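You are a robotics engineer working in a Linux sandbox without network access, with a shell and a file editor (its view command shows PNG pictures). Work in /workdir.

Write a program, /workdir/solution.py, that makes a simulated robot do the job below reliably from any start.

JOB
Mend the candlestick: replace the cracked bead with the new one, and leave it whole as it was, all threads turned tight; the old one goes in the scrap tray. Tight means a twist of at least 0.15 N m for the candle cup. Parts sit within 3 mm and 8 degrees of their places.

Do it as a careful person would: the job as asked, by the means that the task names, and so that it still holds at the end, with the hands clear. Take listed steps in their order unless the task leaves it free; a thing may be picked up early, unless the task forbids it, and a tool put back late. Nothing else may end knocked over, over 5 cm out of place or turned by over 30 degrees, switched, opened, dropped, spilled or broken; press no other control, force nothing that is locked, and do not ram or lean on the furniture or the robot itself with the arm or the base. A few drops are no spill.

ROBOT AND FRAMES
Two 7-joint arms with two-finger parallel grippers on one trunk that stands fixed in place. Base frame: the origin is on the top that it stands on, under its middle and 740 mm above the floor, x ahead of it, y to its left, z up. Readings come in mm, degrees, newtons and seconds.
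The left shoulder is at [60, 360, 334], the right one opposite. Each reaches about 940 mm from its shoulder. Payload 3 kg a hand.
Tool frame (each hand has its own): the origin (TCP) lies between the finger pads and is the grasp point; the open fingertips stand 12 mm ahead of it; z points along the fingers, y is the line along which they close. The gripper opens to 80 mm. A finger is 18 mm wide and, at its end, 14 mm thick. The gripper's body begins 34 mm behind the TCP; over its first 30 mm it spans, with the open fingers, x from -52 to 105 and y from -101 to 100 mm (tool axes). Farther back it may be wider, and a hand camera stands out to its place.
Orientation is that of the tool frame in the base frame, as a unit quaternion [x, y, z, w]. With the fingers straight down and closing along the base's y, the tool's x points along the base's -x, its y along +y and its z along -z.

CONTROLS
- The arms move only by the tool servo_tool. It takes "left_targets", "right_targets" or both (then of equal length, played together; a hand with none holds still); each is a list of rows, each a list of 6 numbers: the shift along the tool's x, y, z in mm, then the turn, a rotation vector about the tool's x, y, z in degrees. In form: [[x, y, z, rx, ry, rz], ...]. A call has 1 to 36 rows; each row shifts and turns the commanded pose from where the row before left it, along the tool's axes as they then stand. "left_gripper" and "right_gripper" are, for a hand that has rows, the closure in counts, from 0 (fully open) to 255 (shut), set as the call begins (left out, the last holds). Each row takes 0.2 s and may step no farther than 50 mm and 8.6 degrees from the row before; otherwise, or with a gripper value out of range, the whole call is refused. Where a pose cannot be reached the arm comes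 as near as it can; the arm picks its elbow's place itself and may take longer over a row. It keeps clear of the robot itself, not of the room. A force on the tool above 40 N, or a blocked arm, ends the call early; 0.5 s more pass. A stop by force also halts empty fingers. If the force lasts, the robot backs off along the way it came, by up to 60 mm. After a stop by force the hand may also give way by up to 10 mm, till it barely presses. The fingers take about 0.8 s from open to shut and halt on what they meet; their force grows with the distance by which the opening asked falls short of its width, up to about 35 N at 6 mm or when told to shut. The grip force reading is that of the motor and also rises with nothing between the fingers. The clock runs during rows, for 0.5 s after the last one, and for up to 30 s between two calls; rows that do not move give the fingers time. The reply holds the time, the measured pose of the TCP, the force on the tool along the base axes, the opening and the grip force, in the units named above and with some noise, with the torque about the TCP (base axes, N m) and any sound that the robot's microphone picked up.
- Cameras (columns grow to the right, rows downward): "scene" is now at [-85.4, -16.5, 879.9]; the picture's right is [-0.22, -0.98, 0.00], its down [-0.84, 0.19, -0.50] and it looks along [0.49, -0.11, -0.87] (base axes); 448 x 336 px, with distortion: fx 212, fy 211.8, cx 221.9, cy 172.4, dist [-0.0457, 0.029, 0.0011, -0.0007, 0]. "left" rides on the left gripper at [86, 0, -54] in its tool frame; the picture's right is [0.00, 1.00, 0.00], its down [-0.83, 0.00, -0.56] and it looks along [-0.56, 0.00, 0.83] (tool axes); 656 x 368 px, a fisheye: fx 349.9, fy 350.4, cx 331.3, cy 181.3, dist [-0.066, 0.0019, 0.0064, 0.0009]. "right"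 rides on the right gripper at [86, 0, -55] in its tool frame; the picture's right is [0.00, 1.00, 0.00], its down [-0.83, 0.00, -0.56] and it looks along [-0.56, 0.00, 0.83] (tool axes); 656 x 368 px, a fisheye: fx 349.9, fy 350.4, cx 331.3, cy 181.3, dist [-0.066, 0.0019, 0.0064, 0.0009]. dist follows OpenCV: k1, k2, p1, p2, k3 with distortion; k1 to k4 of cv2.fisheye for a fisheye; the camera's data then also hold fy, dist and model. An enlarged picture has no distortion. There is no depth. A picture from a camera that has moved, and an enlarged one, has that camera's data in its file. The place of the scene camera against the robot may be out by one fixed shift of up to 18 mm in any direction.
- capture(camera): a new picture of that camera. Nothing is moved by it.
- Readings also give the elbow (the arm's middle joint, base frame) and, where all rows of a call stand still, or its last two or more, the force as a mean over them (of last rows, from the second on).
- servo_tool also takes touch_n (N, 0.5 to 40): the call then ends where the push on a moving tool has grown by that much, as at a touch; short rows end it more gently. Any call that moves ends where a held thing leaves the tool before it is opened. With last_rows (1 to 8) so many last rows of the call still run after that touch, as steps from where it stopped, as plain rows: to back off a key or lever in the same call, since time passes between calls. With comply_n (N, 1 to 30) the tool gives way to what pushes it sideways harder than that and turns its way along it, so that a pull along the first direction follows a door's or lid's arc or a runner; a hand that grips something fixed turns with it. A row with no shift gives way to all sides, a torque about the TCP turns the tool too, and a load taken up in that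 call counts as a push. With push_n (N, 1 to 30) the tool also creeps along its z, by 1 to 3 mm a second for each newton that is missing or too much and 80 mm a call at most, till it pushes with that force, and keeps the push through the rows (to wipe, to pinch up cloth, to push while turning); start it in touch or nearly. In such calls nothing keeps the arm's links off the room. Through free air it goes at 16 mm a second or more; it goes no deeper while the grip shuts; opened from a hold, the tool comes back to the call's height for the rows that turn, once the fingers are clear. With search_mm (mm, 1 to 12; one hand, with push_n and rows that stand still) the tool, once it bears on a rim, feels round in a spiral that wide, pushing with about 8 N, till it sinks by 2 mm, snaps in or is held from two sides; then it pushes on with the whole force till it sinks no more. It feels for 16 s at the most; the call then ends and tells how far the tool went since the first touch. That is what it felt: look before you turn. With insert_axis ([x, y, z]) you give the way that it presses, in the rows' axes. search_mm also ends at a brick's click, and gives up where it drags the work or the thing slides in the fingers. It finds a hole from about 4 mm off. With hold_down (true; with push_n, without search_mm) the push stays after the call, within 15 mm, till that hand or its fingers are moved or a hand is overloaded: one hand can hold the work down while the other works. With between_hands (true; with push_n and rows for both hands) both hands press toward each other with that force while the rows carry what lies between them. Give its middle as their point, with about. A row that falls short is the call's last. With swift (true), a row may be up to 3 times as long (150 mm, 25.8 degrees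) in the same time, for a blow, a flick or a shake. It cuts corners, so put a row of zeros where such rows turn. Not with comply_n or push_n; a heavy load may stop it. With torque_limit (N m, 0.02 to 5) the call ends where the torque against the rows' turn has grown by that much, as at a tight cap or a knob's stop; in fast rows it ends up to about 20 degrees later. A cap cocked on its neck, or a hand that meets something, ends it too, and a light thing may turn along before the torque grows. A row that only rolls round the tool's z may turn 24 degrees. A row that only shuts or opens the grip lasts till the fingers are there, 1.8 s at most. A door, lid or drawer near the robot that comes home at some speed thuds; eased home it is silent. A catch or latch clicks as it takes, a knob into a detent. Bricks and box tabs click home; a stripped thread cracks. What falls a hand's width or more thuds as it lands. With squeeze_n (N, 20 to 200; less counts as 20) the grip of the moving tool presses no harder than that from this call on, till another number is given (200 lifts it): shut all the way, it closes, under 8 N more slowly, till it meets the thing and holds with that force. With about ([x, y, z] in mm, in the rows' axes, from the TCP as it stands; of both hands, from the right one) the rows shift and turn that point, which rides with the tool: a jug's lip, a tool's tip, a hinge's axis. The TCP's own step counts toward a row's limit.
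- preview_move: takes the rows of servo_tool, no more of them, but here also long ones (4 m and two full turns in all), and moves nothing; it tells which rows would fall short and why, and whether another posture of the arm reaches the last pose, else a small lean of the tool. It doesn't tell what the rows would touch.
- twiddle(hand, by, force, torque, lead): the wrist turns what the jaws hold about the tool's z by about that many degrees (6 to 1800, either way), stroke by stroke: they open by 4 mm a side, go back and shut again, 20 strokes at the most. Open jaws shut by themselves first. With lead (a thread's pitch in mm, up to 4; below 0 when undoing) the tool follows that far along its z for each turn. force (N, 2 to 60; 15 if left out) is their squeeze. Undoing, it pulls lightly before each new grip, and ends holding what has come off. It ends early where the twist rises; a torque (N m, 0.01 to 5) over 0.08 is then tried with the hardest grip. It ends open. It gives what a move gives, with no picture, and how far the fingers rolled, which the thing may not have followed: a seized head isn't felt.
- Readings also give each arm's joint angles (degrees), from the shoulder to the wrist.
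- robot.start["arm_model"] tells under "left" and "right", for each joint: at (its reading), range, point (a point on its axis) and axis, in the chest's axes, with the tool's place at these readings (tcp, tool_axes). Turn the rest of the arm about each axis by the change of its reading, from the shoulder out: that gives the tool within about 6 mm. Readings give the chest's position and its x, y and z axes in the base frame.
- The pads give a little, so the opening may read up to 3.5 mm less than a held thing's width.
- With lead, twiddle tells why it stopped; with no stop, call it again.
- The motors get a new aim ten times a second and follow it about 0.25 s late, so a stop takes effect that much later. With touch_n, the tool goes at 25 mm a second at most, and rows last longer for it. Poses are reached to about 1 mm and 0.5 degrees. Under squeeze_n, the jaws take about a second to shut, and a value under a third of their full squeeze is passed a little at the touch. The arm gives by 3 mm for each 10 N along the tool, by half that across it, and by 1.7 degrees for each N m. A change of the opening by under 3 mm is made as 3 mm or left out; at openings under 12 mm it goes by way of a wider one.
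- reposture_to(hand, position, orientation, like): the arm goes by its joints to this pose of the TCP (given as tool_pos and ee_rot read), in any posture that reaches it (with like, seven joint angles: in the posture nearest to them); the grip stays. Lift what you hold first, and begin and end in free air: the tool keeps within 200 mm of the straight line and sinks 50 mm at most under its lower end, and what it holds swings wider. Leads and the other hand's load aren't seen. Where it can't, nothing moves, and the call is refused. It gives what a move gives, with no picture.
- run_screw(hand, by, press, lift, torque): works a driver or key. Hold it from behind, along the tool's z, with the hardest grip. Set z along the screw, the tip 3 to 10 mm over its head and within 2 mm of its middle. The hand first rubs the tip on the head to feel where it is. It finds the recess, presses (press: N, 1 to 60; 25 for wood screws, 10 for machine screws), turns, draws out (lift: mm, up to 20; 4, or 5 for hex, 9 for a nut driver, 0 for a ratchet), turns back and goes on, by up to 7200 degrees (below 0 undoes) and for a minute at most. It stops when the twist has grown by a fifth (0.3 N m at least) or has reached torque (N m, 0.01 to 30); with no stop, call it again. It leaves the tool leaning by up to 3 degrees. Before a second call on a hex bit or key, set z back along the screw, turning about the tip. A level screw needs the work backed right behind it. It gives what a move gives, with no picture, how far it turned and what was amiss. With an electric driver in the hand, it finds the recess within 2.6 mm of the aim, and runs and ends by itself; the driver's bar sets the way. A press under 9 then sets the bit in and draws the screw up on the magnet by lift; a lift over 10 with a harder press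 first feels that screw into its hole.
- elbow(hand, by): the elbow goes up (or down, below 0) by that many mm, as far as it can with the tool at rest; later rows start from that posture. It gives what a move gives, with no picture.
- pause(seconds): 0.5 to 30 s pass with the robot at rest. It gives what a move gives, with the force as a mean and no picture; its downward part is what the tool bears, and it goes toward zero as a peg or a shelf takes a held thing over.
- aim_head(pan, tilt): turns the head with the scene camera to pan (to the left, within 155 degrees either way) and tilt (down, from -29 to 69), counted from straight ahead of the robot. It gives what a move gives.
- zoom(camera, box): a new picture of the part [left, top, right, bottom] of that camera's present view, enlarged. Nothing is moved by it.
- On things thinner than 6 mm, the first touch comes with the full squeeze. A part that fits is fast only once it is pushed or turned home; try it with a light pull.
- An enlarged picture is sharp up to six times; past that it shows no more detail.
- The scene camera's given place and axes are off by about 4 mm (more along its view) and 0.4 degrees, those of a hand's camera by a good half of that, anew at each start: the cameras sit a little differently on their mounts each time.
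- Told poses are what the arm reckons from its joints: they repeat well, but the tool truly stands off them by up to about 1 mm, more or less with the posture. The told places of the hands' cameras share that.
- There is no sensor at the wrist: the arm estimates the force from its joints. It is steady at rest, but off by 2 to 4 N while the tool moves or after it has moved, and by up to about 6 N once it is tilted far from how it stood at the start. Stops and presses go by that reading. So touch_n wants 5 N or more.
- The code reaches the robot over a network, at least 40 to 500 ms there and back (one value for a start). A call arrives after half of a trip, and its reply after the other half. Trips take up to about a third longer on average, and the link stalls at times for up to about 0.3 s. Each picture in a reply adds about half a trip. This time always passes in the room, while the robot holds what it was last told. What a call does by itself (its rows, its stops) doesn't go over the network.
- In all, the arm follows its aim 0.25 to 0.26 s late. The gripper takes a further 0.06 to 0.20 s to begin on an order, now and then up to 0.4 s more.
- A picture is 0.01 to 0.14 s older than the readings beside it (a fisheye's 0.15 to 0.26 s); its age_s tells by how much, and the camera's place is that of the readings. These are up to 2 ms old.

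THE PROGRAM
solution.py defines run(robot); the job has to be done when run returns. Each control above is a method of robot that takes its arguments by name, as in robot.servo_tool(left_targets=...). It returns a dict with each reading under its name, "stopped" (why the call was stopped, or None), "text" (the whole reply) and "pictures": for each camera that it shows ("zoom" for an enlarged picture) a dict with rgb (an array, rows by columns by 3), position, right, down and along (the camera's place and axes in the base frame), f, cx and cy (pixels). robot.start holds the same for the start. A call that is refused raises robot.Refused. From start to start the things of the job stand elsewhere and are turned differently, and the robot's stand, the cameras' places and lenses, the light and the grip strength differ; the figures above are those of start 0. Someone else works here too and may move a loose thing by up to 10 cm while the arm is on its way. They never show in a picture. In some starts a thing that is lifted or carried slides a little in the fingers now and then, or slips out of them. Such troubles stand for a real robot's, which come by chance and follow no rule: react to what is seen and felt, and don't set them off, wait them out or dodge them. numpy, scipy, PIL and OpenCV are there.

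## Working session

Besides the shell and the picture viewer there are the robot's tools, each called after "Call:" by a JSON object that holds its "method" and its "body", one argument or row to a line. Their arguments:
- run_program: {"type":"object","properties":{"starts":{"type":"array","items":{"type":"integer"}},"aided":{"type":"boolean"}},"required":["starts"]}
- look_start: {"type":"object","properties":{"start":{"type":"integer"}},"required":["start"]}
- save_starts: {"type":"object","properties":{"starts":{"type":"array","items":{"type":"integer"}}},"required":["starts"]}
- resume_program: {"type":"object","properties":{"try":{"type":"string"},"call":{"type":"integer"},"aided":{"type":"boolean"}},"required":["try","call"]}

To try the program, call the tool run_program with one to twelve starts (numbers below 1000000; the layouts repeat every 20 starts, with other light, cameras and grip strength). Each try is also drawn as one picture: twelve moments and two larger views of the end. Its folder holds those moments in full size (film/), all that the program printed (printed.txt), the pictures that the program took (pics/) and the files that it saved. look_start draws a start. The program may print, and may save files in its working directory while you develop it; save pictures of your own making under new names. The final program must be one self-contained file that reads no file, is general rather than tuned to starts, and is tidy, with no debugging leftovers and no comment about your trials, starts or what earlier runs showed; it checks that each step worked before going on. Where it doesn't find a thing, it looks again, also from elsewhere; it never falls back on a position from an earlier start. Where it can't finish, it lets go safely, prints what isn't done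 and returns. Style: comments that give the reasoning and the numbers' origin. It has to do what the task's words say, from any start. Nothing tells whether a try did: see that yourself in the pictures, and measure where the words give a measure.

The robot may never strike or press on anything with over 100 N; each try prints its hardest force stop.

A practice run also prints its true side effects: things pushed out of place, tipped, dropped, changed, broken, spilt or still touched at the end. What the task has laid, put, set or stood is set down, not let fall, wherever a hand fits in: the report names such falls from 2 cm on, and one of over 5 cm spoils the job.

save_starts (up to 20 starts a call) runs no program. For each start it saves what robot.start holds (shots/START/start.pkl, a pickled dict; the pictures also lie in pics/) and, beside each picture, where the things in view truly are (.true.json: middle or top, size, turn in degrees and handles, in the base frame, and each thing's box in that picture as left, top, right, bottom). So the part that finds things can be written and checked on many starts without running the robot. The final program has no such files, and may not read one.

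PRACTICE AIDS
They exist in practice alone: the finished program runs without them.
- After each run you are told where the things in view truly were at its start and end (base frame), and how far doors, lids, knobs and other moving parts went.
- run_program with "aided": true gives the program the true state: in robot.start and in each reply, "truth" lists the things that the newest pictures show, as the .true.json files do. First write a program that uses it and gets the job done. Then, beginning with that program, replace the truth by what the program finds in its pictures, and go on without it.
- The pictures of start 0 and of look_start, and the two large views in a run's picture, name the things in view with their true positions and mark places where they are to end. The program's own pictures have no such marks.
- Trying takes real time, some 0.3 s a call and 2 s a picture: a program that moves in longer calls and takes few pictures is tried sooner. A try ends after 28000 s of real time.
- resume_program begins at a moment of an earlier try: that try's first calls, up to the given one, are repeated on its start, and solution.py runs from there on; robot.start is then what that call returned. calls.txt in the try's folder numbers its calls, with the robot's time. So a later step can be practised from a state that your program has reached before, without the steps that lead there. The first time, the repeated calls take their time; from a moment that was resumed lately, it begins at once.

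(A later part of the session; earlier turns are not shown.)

```bash
cd /workdir && cat runs/013_start3/printed.txt; grep -v "veto\| clasp " runs/013_start3/log.txt | cut -c1-230 | head -120
```

```text
Setback: the cup slipped from the fingers
The candlestick is mended.
cpu 14.7
2 0 survey 560.00 [225.83 -44.28 0.00] [[296.00 276.00 0.00] 126] [[332.00 -296.00 0.00] 96] [328.90 -293.94 20.00] || F[231,-49,70]y119 C[231,-49,149]y119 Y[231,-49,118]y119 K[231,-49,90]y119 N[323,-297,20]y97
4 4.5 plan [225.83 -44.28 195.00] 31.72 15.00 -0.00 || F[231,-49,70]y119 C[231,-49,149]y119 Y[231,-49,118]y119 K[231,-49,90]y119 N[323,-297,20]y97
16 20.2 mount [0.85 -0.41 3.47 0.01 -0.01 0.01 -1.38 0.49] [0.73 0.75 0.80 0.61 0.67 0.77 0.72 0.77] || F[231,-49,70]y119 C[231,-49,149]y119 Y[231,-49,118]y119 K[231,-49,90]y119 N[323,-297,20]y97
20 24.9 off_centre -0.05 0.38 || F[230,-49,70]y120 C[230,-49,149]y120 Y[230,-49,118]y120 K[230,-49,90]y120 N[323,-297,20]y97
22 26.9 plan [231.28 -49.69 195.00] 31.99 -180.00 -0.00 || F[230,-49,70]y120 C[230,-49,149]y120 Y[230,-49,118]y120 K[230,-49,90]y120 N[323,-297,20]y97
24 28.5 on_rod cup [-0.09 -0.03 148.90] 0.74 || F[230,-49,70]y120 C[230,-49,149]y120 Y[230,-49,118]y120 K[230,-49,90]y120 N[323,-297,20]y97
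29 33.5 on_rod cup [-0.09 -0.06 149.12] 0.76 || F[230,-49,70]y120 C[230,-49,149]y120 Y[230,-49,118]y120 K[230,-49,90]y120 N[323,-297,20]y97
36 48.2 on_rod cup [-0.06 -0.05 149.96] 0.79 || F[230,-49,70]y120 C[230,-49,150]y30 Y[230,-49,118]y120 K[230,-49,90]y120 N[323,-297,20]y97
44 63.0 on_rod cup [-0.09 -0.05 150.56] 0.78 || F[231,-52,70]y122 C[231,-52,150]y-59 Y[231,-52,118]y122 K[231,-52,90]y122 N[323,-297,20]y97
52 77.5 on_rod cup [-0.09 -0.06 151.27] 0.81 || F[232,-52,70]y123 C[232,-52,151]y-149 Y[232,-52,118]y124 K[232,-52,90]y124 N[323,-297,20]y97
60 91.8 on_rod cup [-0.07 -0.05 151.95] 0.79 || F[234,-54,70]y137 C[234,-54,152]y122 Y[234,-54,118]y138 K[234,-54,90]y138 N[323,-297,20]y97
68 106.5 on_rod cup [-0.08 -0.03 152.66] 0.79 || F[234,-54,70]y137 C[234,-54,153]y32 Y[234,-54,118]y138 K[234,-54,90]y138 N[323,-297,20]y97
76 120.9 on_rod cup [-0.06 -0.05 153.52] 0.79 || F[235,-57,70]y142 C[235,-57,153]y-58 Y[235,-57,118]y143 K[235,-57,90]y143 N[323,-297,20]y97
82 132.9 on_rod cup [-0.13 -0.07 154.18] 0.83 || F[235,-57,70]y142 C[235,-57,154]y-148 Y[235,-57,118]y143 K[235,-57,90]y143 N[323,-297,20]y97
88 144.7 pull 0.20 || F[235,-57,70]y143 C[236,-57,155]y123 Y[236,-57,118]y143 K[235,-57,90]y143 N[323,-297,20]y97
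92 150.9 on_rod cup [-0.08 -0.05 154.90] 0.83 || F[235,-57,70]y143 C[235,-57,155]y123 Y[235,-57,118]y143 K[235,-57,90]y143 N[323,-297,20]y97
98 162.8 pull 3.20 || F[235,-57,70]y143 C[236,-57,158]y34 Y[235,-57,118]y143 K[235,-57,90]y143 N[323,-297,20]y97
100 164.7 held cup [[-0.00 -0.51 11.36] [-0.05 0.23] 0.59] [[-0.22 -0.53 11.50] [1.32 0.01] 0.58] || F[235,-57,70]y143 C[236,-57,183]y34 Y[235,-57,118]y143 K[235,-57,90]y143 N[323,-297,20]y97
101 164.7 plan [360.00 -110.00 19.00] 47.99 90.00 0.05 || F[235,-57,70]y143 C[236,-57,183]y34 Y[235,-57,118]y143 K[235,-57,90]y143 N[323,-297,20]y97
103 168.8 held cup [[-0.01 -0.57 11.41] [-0.04 0.23] 0.62] [[-0.26 -0.54 11.57] [1.29 0.05] 0.62] || F[235,-57,70]y143 C[360,-109,64]y43 Y[235,-57,118]y143 K[235,-57,90]y143 N[323,-297,20]y97
104 173.0 lowered [1.52 -0.67 0.54] || F[235,-57,70]y143 C[362,-110,19]y44 Y[235,-57,118]y143 K[235,-57,90]y143 N[323,-297,20]y97
107 176.7 plan [361.49 -110.68 195.00] 48.00 90.00 -0.00 || F[235,-57,70]y143 C[361,-110,19]y44 Y[235,-57,118]y143 K[235,-57,90]y143 N[323,-297,20]y97
109 178.4 sight cup [361.17 -110.59 18.99] [0.00 0.00 1.00] 0.96 || F[235,-57,70]y143 C[361,-110,19]y44 Y[235,-57,118]y143 K[235,-57,90]y143 N[323,-297,20]y97
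110 178.4 plan [235.49 -57.60 195.00] 32.00 90.00 -0.00 || F[235,-57,70]y143 C[361,-110,19]y44 Y[235,-57,118]y143 K[235,-57,90]y143 N[323,-297,20]y97
113 181.3 plan [235.19 -57.69 118.00] 48.00 90.00 -0.00 || F[235,-57,70]y143 C[361,-110,19]y44 Y[235,-57,118]y143 K[235,-57,90]y143 N[323,-297,20]y97
122 194.8 held yellow bead [[0.14 -0.45 0.15] [0.20 0.16] 0.82] [[0.59 -0.54 -0.24] [0.85 0.39] 0.83] || F[235,-57,70]y143 C[361,-110,19]y44 Y[235,-57,176]y134t1 K[235,-57,90]y142 N[323,-297,20]y97
123 194.8 plan [280.00 70.00 12.00] 47.99 90.00 -0.20 || F[235,-57,70]y143 C[361,-110,19]y44 Y[235,-57,176]y134t1 K[235,-57,90]y142 N[323,-297,20]y97
125 199.1 held yellow bead [[0.14 -0.53 0.03] [0.20 0.15] 0.92] [[0.69 -0.56 -0.35] [0.89 0.52] 0.91] || F[235,-57,70]y143 C[361,-110,19]y44 Y[280,70,58]y148t1 K[235,-57,90]y142 N[323,-297,20]y97
126 203.2 !! servo_tool [stopped in row 13 (left hand): the force on the tool passed its limit at 40 N (the readings are from after the stop); the commanded pose is now the measured one] [48.60 20.30 1.00 158.50 -12.50 1.20 99.60]
126 203.2 lowered [0.51 -0.21 0.45] || F[235,-57,70]y143 C[361,-110,19]y44 Y[280,70,13]y149t1 K[235,-57,90]y142 N[323,-297,20]y97
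129 207.2 plan [280.51 69.79 195.00] 47.99 90.00 -0.00 || F[235,-57,70]y143 C[361,-110,19]y44 Y[280,70,12]y149 K[235,-57,90]y142 N[323,-297,20]y97
131 208.8 sight yellow bead [280.39 68.73 11.99] [0.00 0.00 1.00] 1.00 || F[235,-57,70]y143 C[361,-110,19]y44 Y[280,70,12]y149 K[235,-57,90]y142 N[323,-297,20]y97
132 208.8 plan [235.34 -57.47 195.00] 31.99 90.00 -0.00 || F[235,-57,70]y143 C[361,-110,19]y44 Y[280,70,12]y149 K[235,-57,90]y142 N[323,-297,20]y97
135 211.6 plan [235.24 -57.53 90.00] 47.99 90.00 -50.00 || F[235,-57,70]y143 C[361,-110,19]y44 Y[280,70,12]y149 K[235,-57,90]y142 N[323,-297,20]y97
144 227.4 held cracked bead [[0.47 -0.51 4.30] [44.12 0.02] 0.77] [[0.62 -0.51 4.19] [44.12 0.02] 0.77] || F[235,-57,70]y143 C[361,-110,19]y44 Y[280,70,12]y149 K[235,-58,178]y135 N[323,-297,20]y97
165 229.2 plan [296.00 276.00 260.00] 47.99 90.00 -34.00 || F[235,-57,70]y143 C[361,-110,19]y44 Y[280,70,12]y149 K[235,-58,193]y135 N[323,-297,20]y97
168 240.8 plan [288.00 268.00 20.00] 39.08 90.00 -35.00 || F[235,-57,70]y143 C[361,-110,19]y44 Y[280,70,12]y149 K[296,272,258]y-178t17 N[323,-297,20]y97
170 244.2 held cracked bead [[0.47 -0.52 4.35] [44.11 0.01] 0.76] [[0.79 -0.52 4.12] [44.11 0.01] 0.76] || F[235,-57,70]y143 C[361,-110,19]y44 Y[280,70,12]y149 K[287,268,68]y180t15 N[323,-297,20]y97
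171 248.3 lowered [0.30 0.33 -1.43] || F[235,-57,70]y143 C[361,-110,19]y44 Y[280,70,12]y149 K[288,268,22]y180t14 N[323,-297,20]y97
193 252.2 plan [288.28 268.31 260.00] 47.97 90.00 -34.00 || F[235,-57,70]y143 C[361,-110,19]y44 Y[280,70,12]y149 K[290,273,20]y-180 N[323,-297,20]y97
195 261.1 sight cracked bead [289.81 271.80 19.99] [0.00 0.00 1.00] 0.81 || F[235,-57,70]y143 C[361,-110,19]y44 Y[280,70,12]y149 K[290,273,20]y-180 N[323,-297,20]y97
196 261.1 plan [328.90 -293.94 195.00] 47.99 90.00 -0.00 || F[235,-57,70]y143 C[361,-110,19]y44 Y[280,70,12]y149 K[290,273,20]y-180 N[323,-297,20]y97
198 266.1 sight new bead [323.02 -297.72 20.01] [0.00 0.00 1.00] 1.00 || F[235,-57,70]y143 C[361,-110,19]y44 Y[280,70,12]y149 K[290,273,20]y-180 N[323,-297,20]y97
199 266.1 plan [323.02 -297.72 20.01] 48.00 90.00 -0.00 || F[235,-57,70]y143 C[361,-110,19]y44 Y[280,70,12]y149 K[290,273,20]y-180 N[323,-297,20]y97
201 269.7 pick new bead [322.79 -297.60 20.44] [0.00 0.00 1.00] 0.95 || F[235,-57,70]y143 C[361,-110,19]y44 Y[280,70,12]y149 K[290,273,20]y-180 N[323,-297,20]y97
203 274.2 pick new bead [322.62 -297.66 21.01] [0.00 0.00 1.00] 0.47 || F[235,-57,70]y143 C[361,-110,19]y44 Y[280,70,12]y149 K[290,273,20]y-180 N[323,-297,20]y97
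208 280.3 plan [233.84 -57.37 195.00] 31.99 90.00 -0.00 || F[235,-57,70]y143 C[361,-110,19]y44 Y[280,70,12]y149 K[290,273,20]y-180 N[322,-299,20]y89
210 285.5 held new bead [[-0.45 -0.12 8.03] [-0.04 0.23] 0.54] [[1.47 -0.56 6.45] [-0.04 0.23] 0.80] || F[235,-57,70]y143 C[361,-110,19]y44 Y[280,70,12]y149 K[290,273,20]y-180 N[233,-56,188]y90
211 285.5 plan [235.34 -56.95 100.00] 47.99 90.00 0.04 || F[235,-57,70]y143 C[361,-110,19]y44 Y[280,70,12]y149 K[290,273,20]y-180 N[233,-56,188]y90
213 287.9 held new bead [[1.47 -0.56 6.50] [-0.04 0.23] 0.80] [[1.38 -0.56 6.60] [-0.04 0.23] 0.81] || F[235,-57,70]y143 C[361,-110,19]y44 Y[280,70,12]y149 K[290,273,20]y-180 N[237,-55,162]y90
216 295.9 thread [-0.37 -0.15 101.00] 101.00 None || F[235,-57,70]y143 C[361,-110,19]y44 Y[280,70,12]y149 K[290,273,20]y-180 N[236,-57,100]y90
219 298.0 plan [235.27 -57.33 195.00] 32.00 90.00 -0.00 || F[235,-57,70]y143 C[361,-110,19]y44 Y[280,70,12]y149 K[290,273,20]y-180 N[236,-57,90]y90
221 300.1 on_rod new bead [-0.23 -0.21 91.30] 0.91 || F[235,-57,70]y143 C[361,-110,19]y44 Y[280,70,12]y149 K[290,273,20]y-180 N[236,-57,90]y90
222 300.1 plan [280.39 68.73 195.00] 48.00 90.00 -0.00 || F[235,-57,70]y143 C[361,-110,19]y44 Y[280,70,12]y149 K[290,273,20]y-180 N[236,-57,90]y90
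224 302.8 sight yellow bead [280.10 68.85 11.98] [0.00 0.00 1.00] 1.00 || F[235,-57,70]y143 C[361,-110,19]y44 Y[280,70,12]y149 K[290,273,20]y-180 N[236,-57,90]y90
225 302.8 plan [280.10 68.85 11.98] 47.99 90.00 -0.00 || F[235,-57,70]y143 C[361,-110,19]y44 Y[280,70,12]y149 K[290,273,20]y-180 N[236,-57,90]y90
227 305.9 pick yellow bead [280.17 69.14 12.21] [0.00 0.00 1.00] 1.00 || F[235,-57,70]y143 C[361,-110,19]y44 Y[280,70,12]y149 K[290,273,20]y-180 N[236,-57,90]y90
229 310.6 pick yellow bead [280.25 69.14 12.24] [0.00 0.00 1.00] 0.71 || F[235,-57,70]y143 C[361,-110,19]y44 Y[280,70,12]y149 K[290,273,20]y-180 N[236,-57,90]y90
233 315.3 plan [235.12 -57.44 195.00] 31.99 90.00 -0.00 || F[235,-57,70]y143 C[361,-110,19]y44 Y[281,70,12]y149 K[290,273,20]y-180 N[236,-57,90]y90
235 319.3 held yellow bead [[0.41 -0.52 0.90] [-0.00 0.00] 0.81] [[-0.25 -0.52 1.42] [0.07 0.31] 0.87] || F[235,-57,70]y143 C[361,-110,19]y44 Y[236,-57,194]y135t1 K[290,273,20]y-180 N[236,-57,90]y90
236 319.3 plan [235.32 -57.16 128.00] 47.99 90.00 0.00 || F[235,-57,70]y143 C[361,-110,19]y44 Y[236,-57,194]y135t1 K[290,273,20]y-180 N[236,-57,90]y90
238 321.8 held yellow bead [[0.41 -0.62 0.91] [-0.00 0.01] 0.80] [[-0.27 -0.55 1.43] [0.15 0.29] 0.87] || F[235,-57,70]y143 C[361,-110,19]y44 Y[236,-56,158]y135 K[290,273,20]y-180 N[236,-57,90]y90
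240 327.4 thread [-0.15 -1.18 118.28] 118.00 stopped in row 15 (left hand): the force on the tool changed by as muc || F[235,-57,70]y143 C[361,-110,19]y44 Y[236,-57,118]y135 K[290,273,20]y-180 N[236,-57,90]y90
243 329.6 plan [235.33 -57.43 195.00] 31.99 90.00 -0.00 || F[235,-57,70]y143 C[361,-110,19]y44 Y[236,-56,118]y135 K[290,273,20]y-180 N[236,-57,90]y90
245 331.4 on_rod yellow bead [-0.00 0.45 118.05] 0.94 || F[235,-57,70]y143 C[361,-110,19]y44 Y[236,-56,118]y135 K[290,273,20]y-180 N[236,-57,90]y90
246 331.4 plan [361.17 -110.59 195.00] 47.98 90.00 -0.00 || F[235,-57,70]y143 C[361,-110,19]y44 Y[236,-56,118]y135 K[290,273,20]y-180 N[236,-57,90]y90
248 334.3 sight cup [360.78 -110.58 18.97] [0.00 0.00 1.00] 0.98 || F[235,-57,70]y143 C[361,-110,19]y44 Y[236,-56,118]y135 K[290,273,20]y-180 N[236,-57,90]y90
249 334.3 plan [360.78 -110.58 18.97] 47.99 90.00 -0.00 || F[235,-57,70]y143 C[361,-110,19]y44 Y[236,-56,118]y135 K[290,273,20]y-180 N[236,-57,90]y90
251 337.1 pick cup [360.96 -110.32 19.41] [0.00 0.00 1.00] 1.00 || F[235,-57,70]y143 C[361,-110,19]y44 Y[236,-56,118]y135 K[290,273,20]y-180 N[236,-57,90]y90
253 341.4 pick cup [360.99 -110.17 19.06] [0.00 0.00 1.00] 0.98 || F[235,-57,70]y143 C[361,-110,19]y44 Y[236,-56,118]y135 K[290,273,20]y-180 N[236,-57,90]y90
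258 347.4 plan [235.64 -57.44 195.00] 31.99 90.00 -0.00 || F[235,-57,70]y143 C[361,-109,19]y44 Y[236,-56,118]y135 K[290,273,20]y-180 N[236,-57,90]y90
259 349.7 !! servo_tool [stopped in row 5 (left hand): the held thing left the tool; the commanded pose is now the measured one] [-64.00 -31.70 119.90 123.00 38.80 47.00 63.60] || F[235,-57,70]y143 C[324,-183,19]y-126t109 Y[236,-5
259 349.7 SETBACK the cup slipped from the fingers || F[235,-57,70]y143 C[324,-183,19]y-126t109 Y[236,-56,118]y135 K[290,273,20]y-180 N[236,-57,90]y90
263 355.7 plan [235.64 -57.44 195.00] 30.21 45.00 -0.00 || F[235,-57,70]y143 C[323,-212,19]y121t110 Y[236,-56,118]y135 K[290,273,20]y-180 N[236,-57,90]y90
265 358.6 on_rod yellow bead [0.25 0.62 117.63] 0.93 || F[235,-57,70]y143 C[323,-212,19]y121t110 Y[236,-56,118]y135 K[290,273,20]y-180 N[236,-57,90]y90
266 358.6 plan [360.84 -111.02 195.00] 47.99 45.00 -0.00 || F[235,-57,70]y143 C[323,-212,19]y121t110 Y[236,-56,118]y135 K[290,273,20]y-180 N[236,-57,90]y90
268 361.5 sight cup [323.02 -212.14 18.90] [0.92 0.22 -0.32] 0.93 || F[235,-57,70]y143 C[323,-212,19]y121t110 Y[236,-56,118]y135 K[290,273,20]y-180 N[236,-57,90]y90
269 361.5 plan [323.02 -212.14 195.00] 41.24 -30.00 -0.00 || F[235,-57,70]y143 C[323,-212,19]y121t110 Y[236,-56,118]y135 K[290,273,20]y-180 N[236,-57,90]y90
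271 365.9 sight cup [323.52 -211.49 18.88] [0.93 0.23 -0.29] 0.91 || F[235,-57,70]y143 C[323,-212,19]y121t110 Y[236,-56,118]y135 K[290,273,20]y-180 N[236,-57,90]y90
271 365.9 both [[323.24 -211.98 18.82] [0.93 0.21 -0.32] 0.81] || F[235,-57,70]y143 C[323,-212,19]y121t110 Y[236,-56,118]y135 K[290,273,20]y-180 N[236,-57,90]y90
272 365.9 plan [323.52 -211.49 195.00] 48.00 -30.00 -0.00 || F[235,-57,70]y143 C[323,-212,19]y121t110 Y[236,-56,118]y135 K[290,273,20]y-180 N[236,-57,90]y90
274 368.8 sight cup [323.56 -211.48 18.88] [0.93 0.23 -0.29] 0.89 || F[235,-57,70]y143 C[323,-212,19]y121t110 Y[236,-56,118]y135 K[290,273,20]y-180 N[236,-57,90]y90
275 368.8 plan [323.56 -211.48 195.00] 44.32 -120.00 -0.00 || F[235,-57,70]y143 C[323,-212,19]y121t110 Y[236,-56,118]y135 K[290,273,20]y-180 N[236,-57,90]y90
277 373.4 sight cup [323.61 -211.97 18.90] [0.92 0.19 -0.34] 0.83 || F[235,-57,70]y143 C[323,-212,19]y121t110 Y[236,-56,118]y135 K[290,273,20]y-180 N[236,-57,90]y90
277 373.4 both [[323.53 -211.83 18.73] [0.92 0.20 -0.32] 0.81] || F[235,-57,70]y143 C[323,-212,19]y121t110 Y[236,-56,118]y135 K[290,273,20]y-180 N[236,-57,90]y90
278 373.4 plan [323.53 -211.83 18.73] -62.52 -105.00 15.00 || F[235,-57,70]y143 C[323,-212,19]y121t110 Y[236,-56,118]y135 K[290,273,20]y-180 N[236,-57,90]y90
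280 377.1 pick cup [323.04 -211.89 18.54] [0.91 0.19 -0.36] 0.96 || F[235,-57,70]y143 C[323,-212,19]y121t110 Y[236,-56,118]y135 K[290,273,20]y-180 N[236,-57,90]y90
282 381.8 pick cup [323.16 -211.99 18.78] [0.92 0.19 -0.36] 0.96 || F[235,-57,70]y143 C[323,-212,19]y121t110 Y[236,-56,118]y135 K[290,273,20]y-180 N[236,-57,90]y90
285 388.2 plan [310.00 -170.00 19.00] 39.49 -60.00 -35.00 || F[235,-57,70]y143 C[322,-211,20]y123t109 Y[236,-56,118]y135 K[290,273,20]y-180 N[236,-57,90]y90
287 394.2 held cup [[0.10 -1.58 4.40] [56.95 -2.05] 0.67] [[-0.28 -1.80 4.76] [57.03 -0.46] 0.95] || F[235,-57,70]y143 C[308,-170,66]y111t59 Y[236,-56,118]y135 K[290,273,20]y-180 N[236,-57,90]y90
288 396.2 lowered [-0.76 0.18 42.78] || F[235,-57,70]y143 C[309,-170,63]y111t59 Y[236,-56,118]y135 K[290,273,20]y-180 N[236,-57,90]y90
289 399.7 lowered [-1.16 -0.32 2.98] || F[235,-57,70]y143 C[310,-170,23]y115t60 Y[236,-56,118]y135 K[290,273,20]y-180 N[236,-57,90]y90
292 403.2 plan [308.83 -170.34 195.00] 48.00 -60.00 -0.00 || F[235,-57,70]y143 C[307,-169,20]y103t56 Y[236,-56,118]y135 K[290,273,20]y-180 N[236,-57,90]y90
294 405.6 sight cup [307.14 -169.22 19.92] [0.33 0.77 0.54] 0.98 || F[235,-57,70]y143 C[307,-169,20]y103t56 Y[236,-56,118]y135 K[290,273,20]y-180 N[236,-57,90]y90
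295 405.6 plan [307.14 -169.22 195.00] 44.15 30.00 -0.00 || F[235,-57,70]y143 C[307,-169,20]y103t56 Y[236,-56,118]y135 K[290,273,20]y-180 N[236,-57,90]y90
297 410.3 sight cup [306.55 -169.23 19.88] [0.32 0.76 0.56] 0.98 || F[235,-57,70]y143 C[307,-169,20]y103t56 Y[236,-56,118]y135 K[290,273,20]y-180 N[236,-57,90]y90
297 410.3 both [[306.87 -169.26 19.71] [0.33 0.77 0.55] 0.98] || F[235,-57,70]y143 C[307,-169,20]y103t56 Y[236,-56,118]y135 K[290,273,20]y-180 N[236,-57,90]y90
298 410.3 plan [306.55 -169.23 195.00] 47.99 30.00 -0.00 || F[235,-57,70]y143 C[307,-169,20]y103t56 Y[236,-56,118]y135 K[290,273,20]y-180 N[236,-57,90]y90
300 413.1 sight cup [306.91 -169.35 19.88] [0.31 0.76 0.57] 0.98 || F[235,-57,70]y143 C[307,-169,20]y103t56 Y[236,-56,118]y135 K[290,273,20]y-180 N[236,-57,90]y90
301 413.1 plan [306.91 -169.35 195.00] 44.26 -60.00 -0.00 || F[235,-57,70]y143 C[307,-169,20]y103t56 Y[236,-56,118]y135 K[290,273,20]y-180 N[236,-57,90]y90
303 417.8 sight cup [307.17 -169.14 19.92] [0.33 0.78 0.54] 0.97 || F[235,-57,70]y143 C[307,-169,20]y103t56 Y[236,-56,118]y135 K[290,273,20]y-180 N[236,-57,90]y90
303 417.8 both [[307.07 -169.24 19.81] [0.33 0.77 0.54] 0.98] || F[235,-57,70]y143 C[307,-169,20]y103t56 Y[236,-56,118]y135 K[290,273,20]y-180 N[236,-57,90]y90
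304 417.8 plan [307.07 -169.24 19.81] -17.55 -165.00 -0.00 || F[235,-57,70]y143 C[307,-169,20]y103t56 Y[236,-56,118]y135 K[290,273,20]y-180 N[236,-57,90]y90
306 424.1 pick cup [306.82 -169.36 18.86] [0.32 0.76 0.56] 0.93 || F[235,-57,70]y143 C[307,-169,20]y103t56 Y[236,-56,118]y135 K[290,273,20]y-180 N[236,-57,90]y90
308 428.7 pick cup [306.89 -169.39 19.34] [0.31 0.78 0.55] 0.64 || F[235,-57,70]y143 C[307,-169,20]y103t56 Y[236,-56,118]y135 K[290,273,20]y-180 N[236,-57,90]y90
313 435.2 plan [330.00 40.00 19.00] 47.41 -150.00 15.00 || F[235,-57,70]y143 C[306,-169,20]y103t56 Y[236,-56,118]y135 K[290,273,20]y-180 N[236,-57,90]y90
315 440.6 held cup [[0.45 -0.17 6.01] [-22.53 -42.64] 0.14] [[0.84 0.21 6.63] [-28.32 -31.39] 0.66] || F[235,-57,70]y143 C[331,39,65]y140t39 Y[236,-56,118]y135 K[290,273,20]y-180 N[236,-57,90]y90
316 444.6 lowered [0.28 0.01 -0.81] || F[235,-57,70]y143 C[330,39,22]y140t39 Y[236,-56,118]y135 K[290,273,20]y-180 N[236,-57,90]y90
319 448.1 plan [330.27 40.00 195.00] 48.00 -150.00 -0.00 || F[235,-57,70]y143 C[326,46,20]y145t56 Y[236,-56,118]y135 K[290,273,20]y-180 N[236,-57,90]y90
321 450.0 sight cup [326.52 45.09 19.84] [-0.27 0.78 0.56] 0.97 || F[235,-57,70]y143 C[326,46,20]y145t56 Y[236,-56,118]y135 K[290,273,20]y-180 N[236,-57,90]y90
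322 450.0 plan [326.52 45.09 195.00] 44.37 -60.00 -0.00 || F[235,-57,70]y143 C[326,46,20]y145t56 Y[236,-56,118]y135 K[290,273,20]y-180 N[236,-57,90]y90
324 454.6 sight cup [326.14 45.80 19.90] [-0.27 0.78 0.57] 0.96 || F[235,-57,70]y143 C[326,46,20]y145t56 Y[236,-56,118]y135 K[290,273,20]y-180 N[236,-57,90]y90
324 454.6 both [[326.23 45.43 19.60] [-0.28 0.79 0.55] 0.99] || F[235,-57,70]y143 C[326,46,20]y145t56 Y[236,-56,118]y135 K[290,273,20]y-180 N[236,-57,90]y90
325 454.6 plan [326.14 45.80 195.00] 47.99 -60.00 -0.00 || F[235,-57,70]y143 C[326,46,20]y145t56 Y[236,-56,118]y135 K[290,273,20]y-180 N[236,-57,90]y90
327 457.5 sight cup [326.14 45.89 19.90] [-0.27 0.78 0.57] 0.96 || F[235,-57,70]y143 C[326,46,20]y145t56 Y[236,-56,118]y135 K[290,273,20]y-180 N[236,-57,90]y90
328 457.5 plan [326.14 45.89 195.00] 44.39 30.00 -0.00 || F[235,-57,70]y143 C[326,46,20]y145t56 Y[236,-56,118]y135 K[290,273,20]y-180 N[236,-57,90]y90
330 462.2 sight cup [325.31 45.56 19.88] [-0.27 0.78 0.57] 1.00 || F[235,-57,70]y143 C[326,46,20]y145t56 Y[236,-56,118]y135 K[290,273,20]y-180 N[236,-57,90]y90
330 462.2 both [[325.76 45.63 19.58] [-0.27 0.78 0.56] 0.98] || F[235,-57,70]y143 C[326,46,20]y145t56 Y[236,-56,118]y135 K[290,273,20]y-180 N[236,-57,90]y90
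331 462.2 plan [325.76 45.63 19.58] 26.12 -15.00 15.00 || F[235,-57,70]y143 C[326,46,20]y145t56 Y[236,-56,118]y135 K[290,273,20]y-180 N[236,-57,90]y90
333 467.3 pick cup [325.83 45.58 19.60] [-0.29 0.78 0.56] 0.94 || F[235,-57,70]y143 C[326,46,20]y145t56 Y[236,-56,118]y135 K[290,273,20]y-180 N[236,-57,90]y90
```

View /workdir/runs/013_start3/film.png

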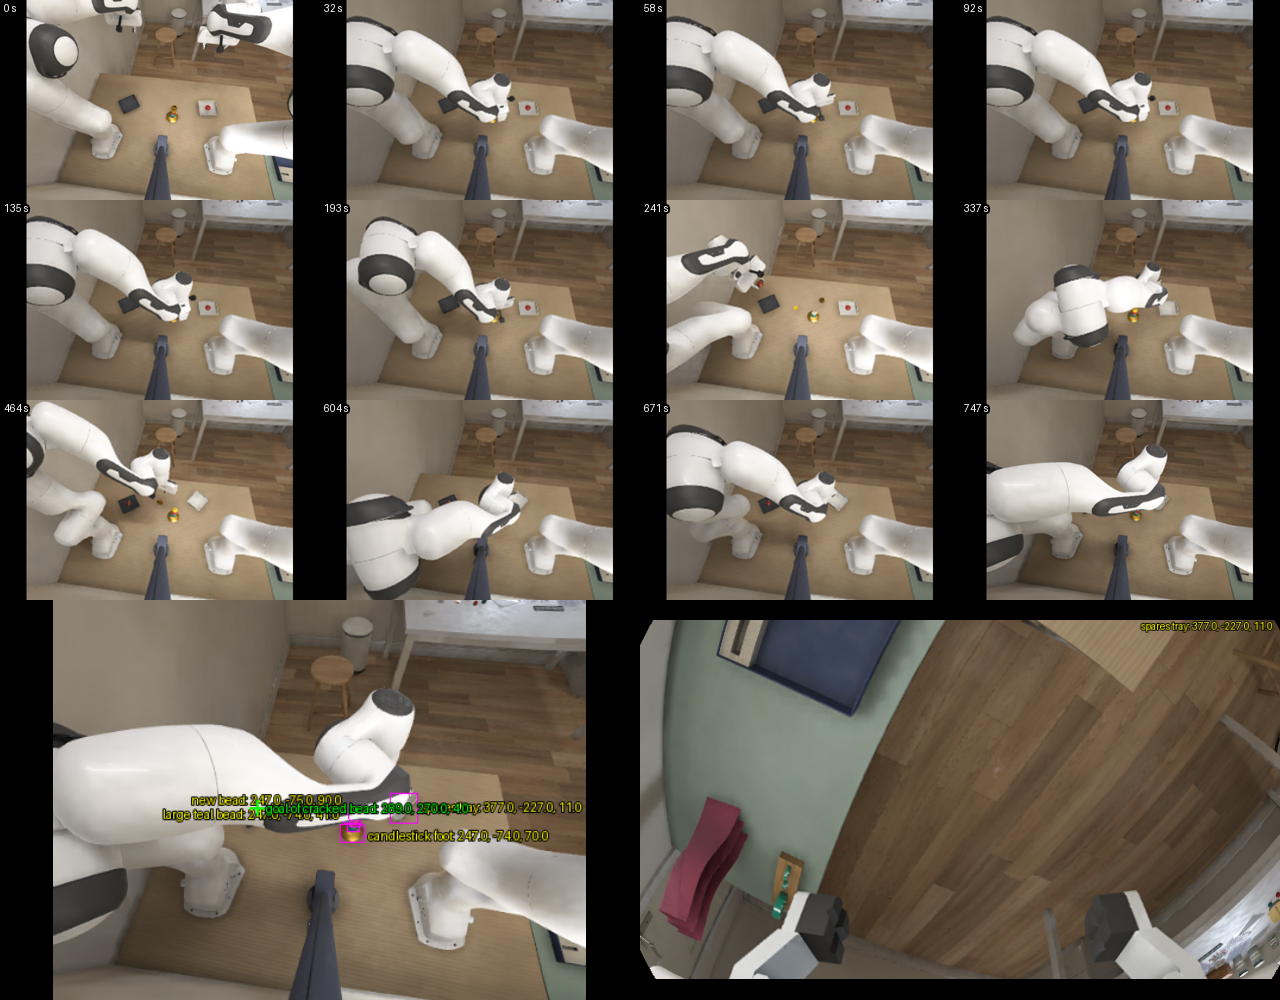

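```bash
cd /workdir && grep -v "veto\| clasp " runs/013_start3/log.txt | cut -c1-200 | tail -n +121 | sed 's/Y\[.*//' ; ls runs/013_start3/pics | grep png | tr '\n' ' ' | cut -c1-2500; ls runs/013_start3; sed -n 255,300p runs/013_start3/calls.txt | cut -c1-150
```

```text
335 471.9 pick cup [325.64 45.73 20.06] [-0.27 0.79 0.55] 0.98 || F[235,-57,70]y143 C[326,46,20]y145t56 
340 478.3 plan [280.00 70.00 19.00] 46.20 30.00 -41.35 || F[235,-57,70]y143 C[326,46,20]y146t56 
342 484.5 held cup [[-0.47 -0.26 6.33] [37.70 5.12] 0.87] [[-0.07 -0.16 5.93] [36.85 6.27] 0.97] || F[235,-57,70]y143 C[280,71,65]y176t5 
343 488.7 lowered [-0.23 -0.46 -0.32] || F[235,-57,70]y143 C[280,70,20]y176t5 
346 492.3 plan [279.80 69.57 195.00] 47.98 30.00 -0.00 || F[235,-57,70]y143 C[279,69,19]y176 
348 495.0 sight cup [279.62 68.27 19.00] [0.00 0.00 1.00] 0.96 || F[235,-57,70]y143 C[279,69,19]y176 
349 495.0 plan [279.62 68.27 195.00] 48.00 30.00 -0.00 || F[235,-57,70]y143 C[279,69,19]y176 
351 497.3 sight cup [279.69 68.37 19.00] [0.00 0.00 1.00] 0.94 || F[235,-57,70]y143 C[279,69,19]y176 
352 497.3 plan [279.69 68.37 19.00] 46.80 0.00 -0.00 || F[235,-57,70]y143 C[279,69,19]y176 
354 501.0 pick cup [279.58 68.48 19.49] [0.00 0.00 1.00] 1.00 || F[235,-57,70]y143 C[279,69,19]y176 
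356 505.4 pick cup [279.53 68.36 19.19] [0.00 0.00 1.00] 0.99 || F[235,-57,70]y143 C[279,69,19]y176 
361 511.8 plan [235.40 -57.87 195.00] 31.99 0.00 -0.00 || F[235,-57,70]y143 C[279,69,19]y176 
363 515.8 held cup [[0.08 -0.73 12.60] [-0.00 -0.51] 0.45] [[0.94 -0.56 11.89] [1.27 -0.03] 0.55] || F[235,-57,70]y143 C[235,-58,183]y162 
367 520.6 held cup [[0.94 -0.50 11.87] [1.27 -0.03] 0.56] [[0.99 -0.51 11.83] [1.22 -0.07] 0.55] || F[235,-57,70]y143 C[236,-57,165]y-109t1 
371 526.8 thread [-1.05 -0.46 155.25] 155.30 stopped in row 5 (left hand): the force on the tool changed by as much || F[235,-57,70]y143 C[235,-57,155]y-110 
374 533.2 pull 2.00 || F[235,-57,72]y144t1 C[236,-56,156]y-22t1 
377 535.7 plan [235.07 -57.32 195.00] 31.99 -180.00 -0.00 || F[234,-58,70]y144 C[234,-58,154]y-22 
379 537.3 on_rod cup [-0.09 -0.04 154.09] 0.75 || F[234,-58,70]y144 C[234,-58,154]y-22 
384 544.3 on_rod cup [-0.09 0.03 154.11] 0.83 || F[234,-58,70]y144 C[234,-58,154]y-22 
391 558.2 on_rod cup [-0.08 0.02 153.32] 0.82 || F[235,-58,70]y141 C[235,-58,153]y68 
398 571.8 on_rod cup [-0.08 0.03 152.64] 0.80 || F[236,-60,70]y135 C[236,-60,153]y158 
406 585.9 on_rod cup [-0.09 0.04 151.99] 0.79 || F[237,-61,70]y130 C[237,-61,152]y-112 
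414 601.2 on_rod cup [-0.08 0.03 151.13] 0.83 || F[238,-63,70]y123 C[238,-63,151]y-22 
422 615.7 on_rod cup [-0.08 0.05 150.43] 0.82 || F[238,-64,70]y119 C[238,-64,150]y68 
428 627.5 on_rod cup [-0.08 0.04 149.66] 0.77 || F[239,-65,70]y117 C[239,-65,150]y158 
434 637.1 on_rod cup [-0.08 0.02 149.45] 0.79 || F[240,-65,70]y113 C[240,-65,149]y49 
440 651.4 turned -48.81 -0.19 -0.11 [-1.70 0.80 3.60] stopped in row 20 (left hand): the torque grew by the amount asked; the commande || F[241,-66,70]y113 C[242,-66,149]y-91 
442 654.4 step -52.98 -0.04 [-5.40 6.70 22.80] None || F[242,-67,70]y113 C[242,-67,149]y-95 
443 655.7 step -56.95 0.04 [-5.20 7.20 22.20] None || F[242,-67,70]y113 C[242,-67,149]y-99 
444 656.9 step -60.88 0.01 [-4.20 6.70 22.40] None || F[242,-67,70]y113t1 C[242,-67,149]y-103t1 
445 658.2 step -64.94 -0.10 [-4.60 6.70 21.90] None || F[242,-67,70]y113t1 C[242,-67,149]y-107t1 
446 659.6 step -68.70 -0.05 [-4.80 6.20 21.90] None || F[242,-67,70]y113t1 C[243,-67,149]y-111t1 
447 660.9 step -73.10 -0.16 [-4.80 6.90 21.60] None || F[242,-67,70]y113 C[242,-68,149]y-115 
453 670.6 offset -0.09 || F[241,-65,70]y113 C[241,-65,149]y-115 
454 670.6 on_rod cup [-0.10 0.10 148.63] 0.43 || F[241,-65,70]y113 C[241,-65,149]y-115 
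454 670.6 twist -0.02 148.63 || F[241,-65,70]y113 C[241,-65,149]y-115 
456 673.6 on_rod cup [-0.09 0.07 148.79] 0.81 || F[241,-65,70]y113 C[241,-65,149]y-115 
460 681.2 turned 48.29 -0.18 -0.13 [-0.50 2.10 2.80] stopped in row 7 (left hand): the torque grew by the amount asked; the commanded || F[243,-66,70]y113 C[243,-67,149]y-153 
462 684.2 step 44.32 0.08 [3.40 3.80 20.10] None || F[246,-67,70]y109 C[246,-67,149]y-157 
463 685.5 step 40.60 0.10 [0.80 5.30 23.40] None || F[246,-67,70]y109 C[246,-67,149]y-161 
464 686.8 step 36.73 -0.18 [1.50 5.30 23.60] None || F[246,-68,70]y108 C[246,-68,149]y-165 
465 688.0 step 32.74 0.07 [1.20 3.00 22.60] None || F[245,-68,70]y107 C[245,-68,149]y-168 
466 689.3 step 28.88 0.19 [2.00 2.90 23.10] None || F[245,-68,70]y107 C[245,-68,149]y-172 
467 690.6 step 24.94 0.17 [-1.50 2.50 23.30] None || F[245,-69,70]y106 C[245,-69,149]y-176 
473 698.7 offset -0.05 || F[244,-68,70]y105 C[244,-68,149]y-177 
474 698.7 on_rod cup [-0.07 0.02 148.69] 0.78 || F[244,-68,70]y105 C[244,-68,149]y-177 
474 698.7 twist 0.20 148.69 || F[244,-68,70]y105 C[244,-68,149]y-177 
476 701.0 on_rod cup [-0.08 0.06 148.67] 0.76 || F[244,-68,70]y105 C[244,-68,149]y-177 
482 710.9 turned 56.26 -0.10 0.07 [-1.00 2.20 2.50] stopped in row 6 (left hand): the torque grew by the amount asked; the commanded || F[246,-71,70]y83 C[246,-71,149]y156 
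484 713.8 step 52.56 -0.08 [-0.30 6.80 20.90] None || F[249,-71,70]y79 C[249,-71,149]y153 
485 715.0 step 48.73 0.30 [0.30 1.70 22.20] None || F[249,-73,70]y75 C[249,-73,149]y149 
486 716.3 step 45.06 0.26 [-1.60 -1.50 21.60] None || F[248,-74,70]y73 C[248,-74,149]y145 
487 717.6 step 40.98 0.29 [-0.90 1.50 22.30] None || F[248,-74,70]y70 C[248,-74,149]y141 
488 718.8 step 36.97 0.24 [-1.00 1.00 21.90] None || F[248,-74,70]y67 C[248,-74,149]y138 
489 720.1 step 33.26 0.48 [0.10 1.50 22.00] None || F[248,-74,70]y65 C[248,-74,149]y134 
495 728.3 offset -0.12 || F[247,-74,70]y64 C[247,-74,149]y133 
496 728.3 on_rod cup [-0.10 -0.03 148.48] 0.71 || F[247,-74,70]y64 C[247,-74,149]y133 
496 728.3 twist 0.46 148.48 || F[247,-74,70]y64 C[247,-74,149]y133 
516 728.3 plan [289.81 271.80 260.00] 47.91 30.00 -34.00 || F[247,-74,70]y64 C[247,-74,149]y133 
518 739.3 sight cracked bead [289.70 272.35 19.99] [0.00 0.00 1.00] 0.83 || F[247,-74,70]y64 C[247,-74,149]y133 
519 739.3 plan [247.72 -74.73 195.00] 31.98 30.00 -0.00 || F[247,-74,70]y64 C[247,-74,149]y133 
521 743.2 on_rod cup [-0.06 -0.01 148.75] 0.76 || F[247,-74,70]y64 C[247,-74,149]y133 
000_left.png 000_right.png 000_scene.png 001_scene.png 002_zoom.png 007_left.png 011_left.png 014_left.png 016_left.png 019_left.png 023_left.png 028_left.png 034_left.png 043_left.png 053_left.png 064_left.png 074_left.png 085_left.png 095_left.png 102_left.png 115_left.png 124_left.png 127_left.png 134_left.png 137_left.png 141_left.png 149_left.png 152_left.png 159_left.png 162_left.png 166_left.png 174_left.png 198_left.png 201_left.png 227_left.png 230_left.png 234_left.png 236_left.png 244_left.png 247_left.png 251_left.png 255_left.png 259_left.png 262_left.png 264_left.png 271_left.png 274_left.png 277_left.png 281_left.png 284_left.png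 288_left.png 290_left.png 303_left.png 306_left.png 309_left.png 312_left.png 315_left.png 319_left.png 321_left.png 326_left.png 334_left.png 337_left.png 340_left.png 344_left.png 347_left.png 349_left.png 357_left.png 363_left.png 366_left.png 369_left.png 372_left.png 376_left.png 378_left.png 385_left.png 392_left.png 395_left.png 398_left.png 400_left.png 408_left.png 412_left.png 417_left.png 424_left.png 430_left.png 437_left.png 444_left.png 453_left.png 461_left.png 470_left.png 476_left.png 483_left.png 503_left.png 506_left.png 524_left.png 526_left.png 547_left.png 569_left.png 572_left.png 
calls.txt
film
film.png
log.txt
pics
printed.txt
solution.py
255 344.6 s servo_tool
256 345.9 s servo_tool
257 347.4 s servo_tool
258 347.8 s preview_move
259 349.7 s servo_tool
260 351.4 s servo_tool
261 354.3 s pause
262 355.7 s servo_tool
263 356.2 s preview_move
264 358.6 s servo_tool
265 359.0 s capture
266 359.6 s preview_move
267 361.5 s servo_tool
268 361.8 s capture
269 362.6 s preview_move
270 365.9 s servo_tool
271 366.2 s capture
272 367.6 s preview_move
273 368.8 s servo_tool
274 369.2 s capture
275 370.0 s preview_move
276 373.4 s servo_tool
277 373.8 s capture
278 374.9 s preview_move
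279 377.1 s servo_tool
280 377.5 s capture
281 381.8 s servo_tool
282 382.2 s capture
283 388.2 s servo_tool
284 388.6 s preview_move
285 388.9 s preview_move
286 394.2 s servo_tool
287 394.5 s capture
288 396.2 s servo_tool
289 399.7 s servo_tool
290 400.9 s servo_tool
291 403.2 s servo_tool
292 403.6 s preview_move
293 405.6 s servo_tool
294 406.0 s capture
295 406.8 s preview_move
296 410.3 s servo_tool
297 410.7 s capture
298 411.9 s preview_move
299 413.1 s servo_tool
300 413.4 s capture
```

```bash
cd /workdir && python3 dev/sheet.py /tmp/s3.png 013_start3 306_left 309_left 312_left 315_left 319_left 321_left 326_left 334_left --cols 2 --scale 1 2>&1 | tail -3; cat dev/sheet.py
```

```text
import sys,cv2,numpy as np
# sheet.py out run pic1 pic2 ... [--crop x0,y0,x1,y1] [--cols n] [--scale s]
a=sys.argv[1:]; crop=None; cols=2; scale=1
def opt(n):
    global a
    if n in a:
        i=a.index(n); v=a[i+1]; a=a[:i]+a[i+2:]; return v
c=opt('--crop'); crop=c and list(map(int,c.split(','))); cols=int(opt('--cols') or 2); scale=float(opt('--scale') or 1)
out,run=a[:2]; ims=[]
for n in a[2:]:
    if '_start' in n: run=n; continue
    im=cv2.imread(f'/workdir/runs/{run}/pics/{n if "_" in n else n+"_left"}.png')
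    if crop: im=im[crop[1]:crop[3],crop[0]:crop[2]]
    im=cv2.resize(im,None,fx=scale,fy=scale,interpolation=cv2.INTER_CUBIC); cv2.putText(im,n,(3,14),0,.5,(255,255,255)); ims.append(im)
h=max(i.shape[0] for i in ims); w=max(i.shape[1] for i in ims)
ims=[cv2.copyMakeBorder(i,0,h-i.shape[0],0,w-i.shape[1],0) for i in ims]
while len(ims)%cols: ims.append(0*ims[0])
cv2.imwrite(out,np.vstack([np.hstack(ims[i:i+cols]) for i in range(0,len(ims),cols)]))
```

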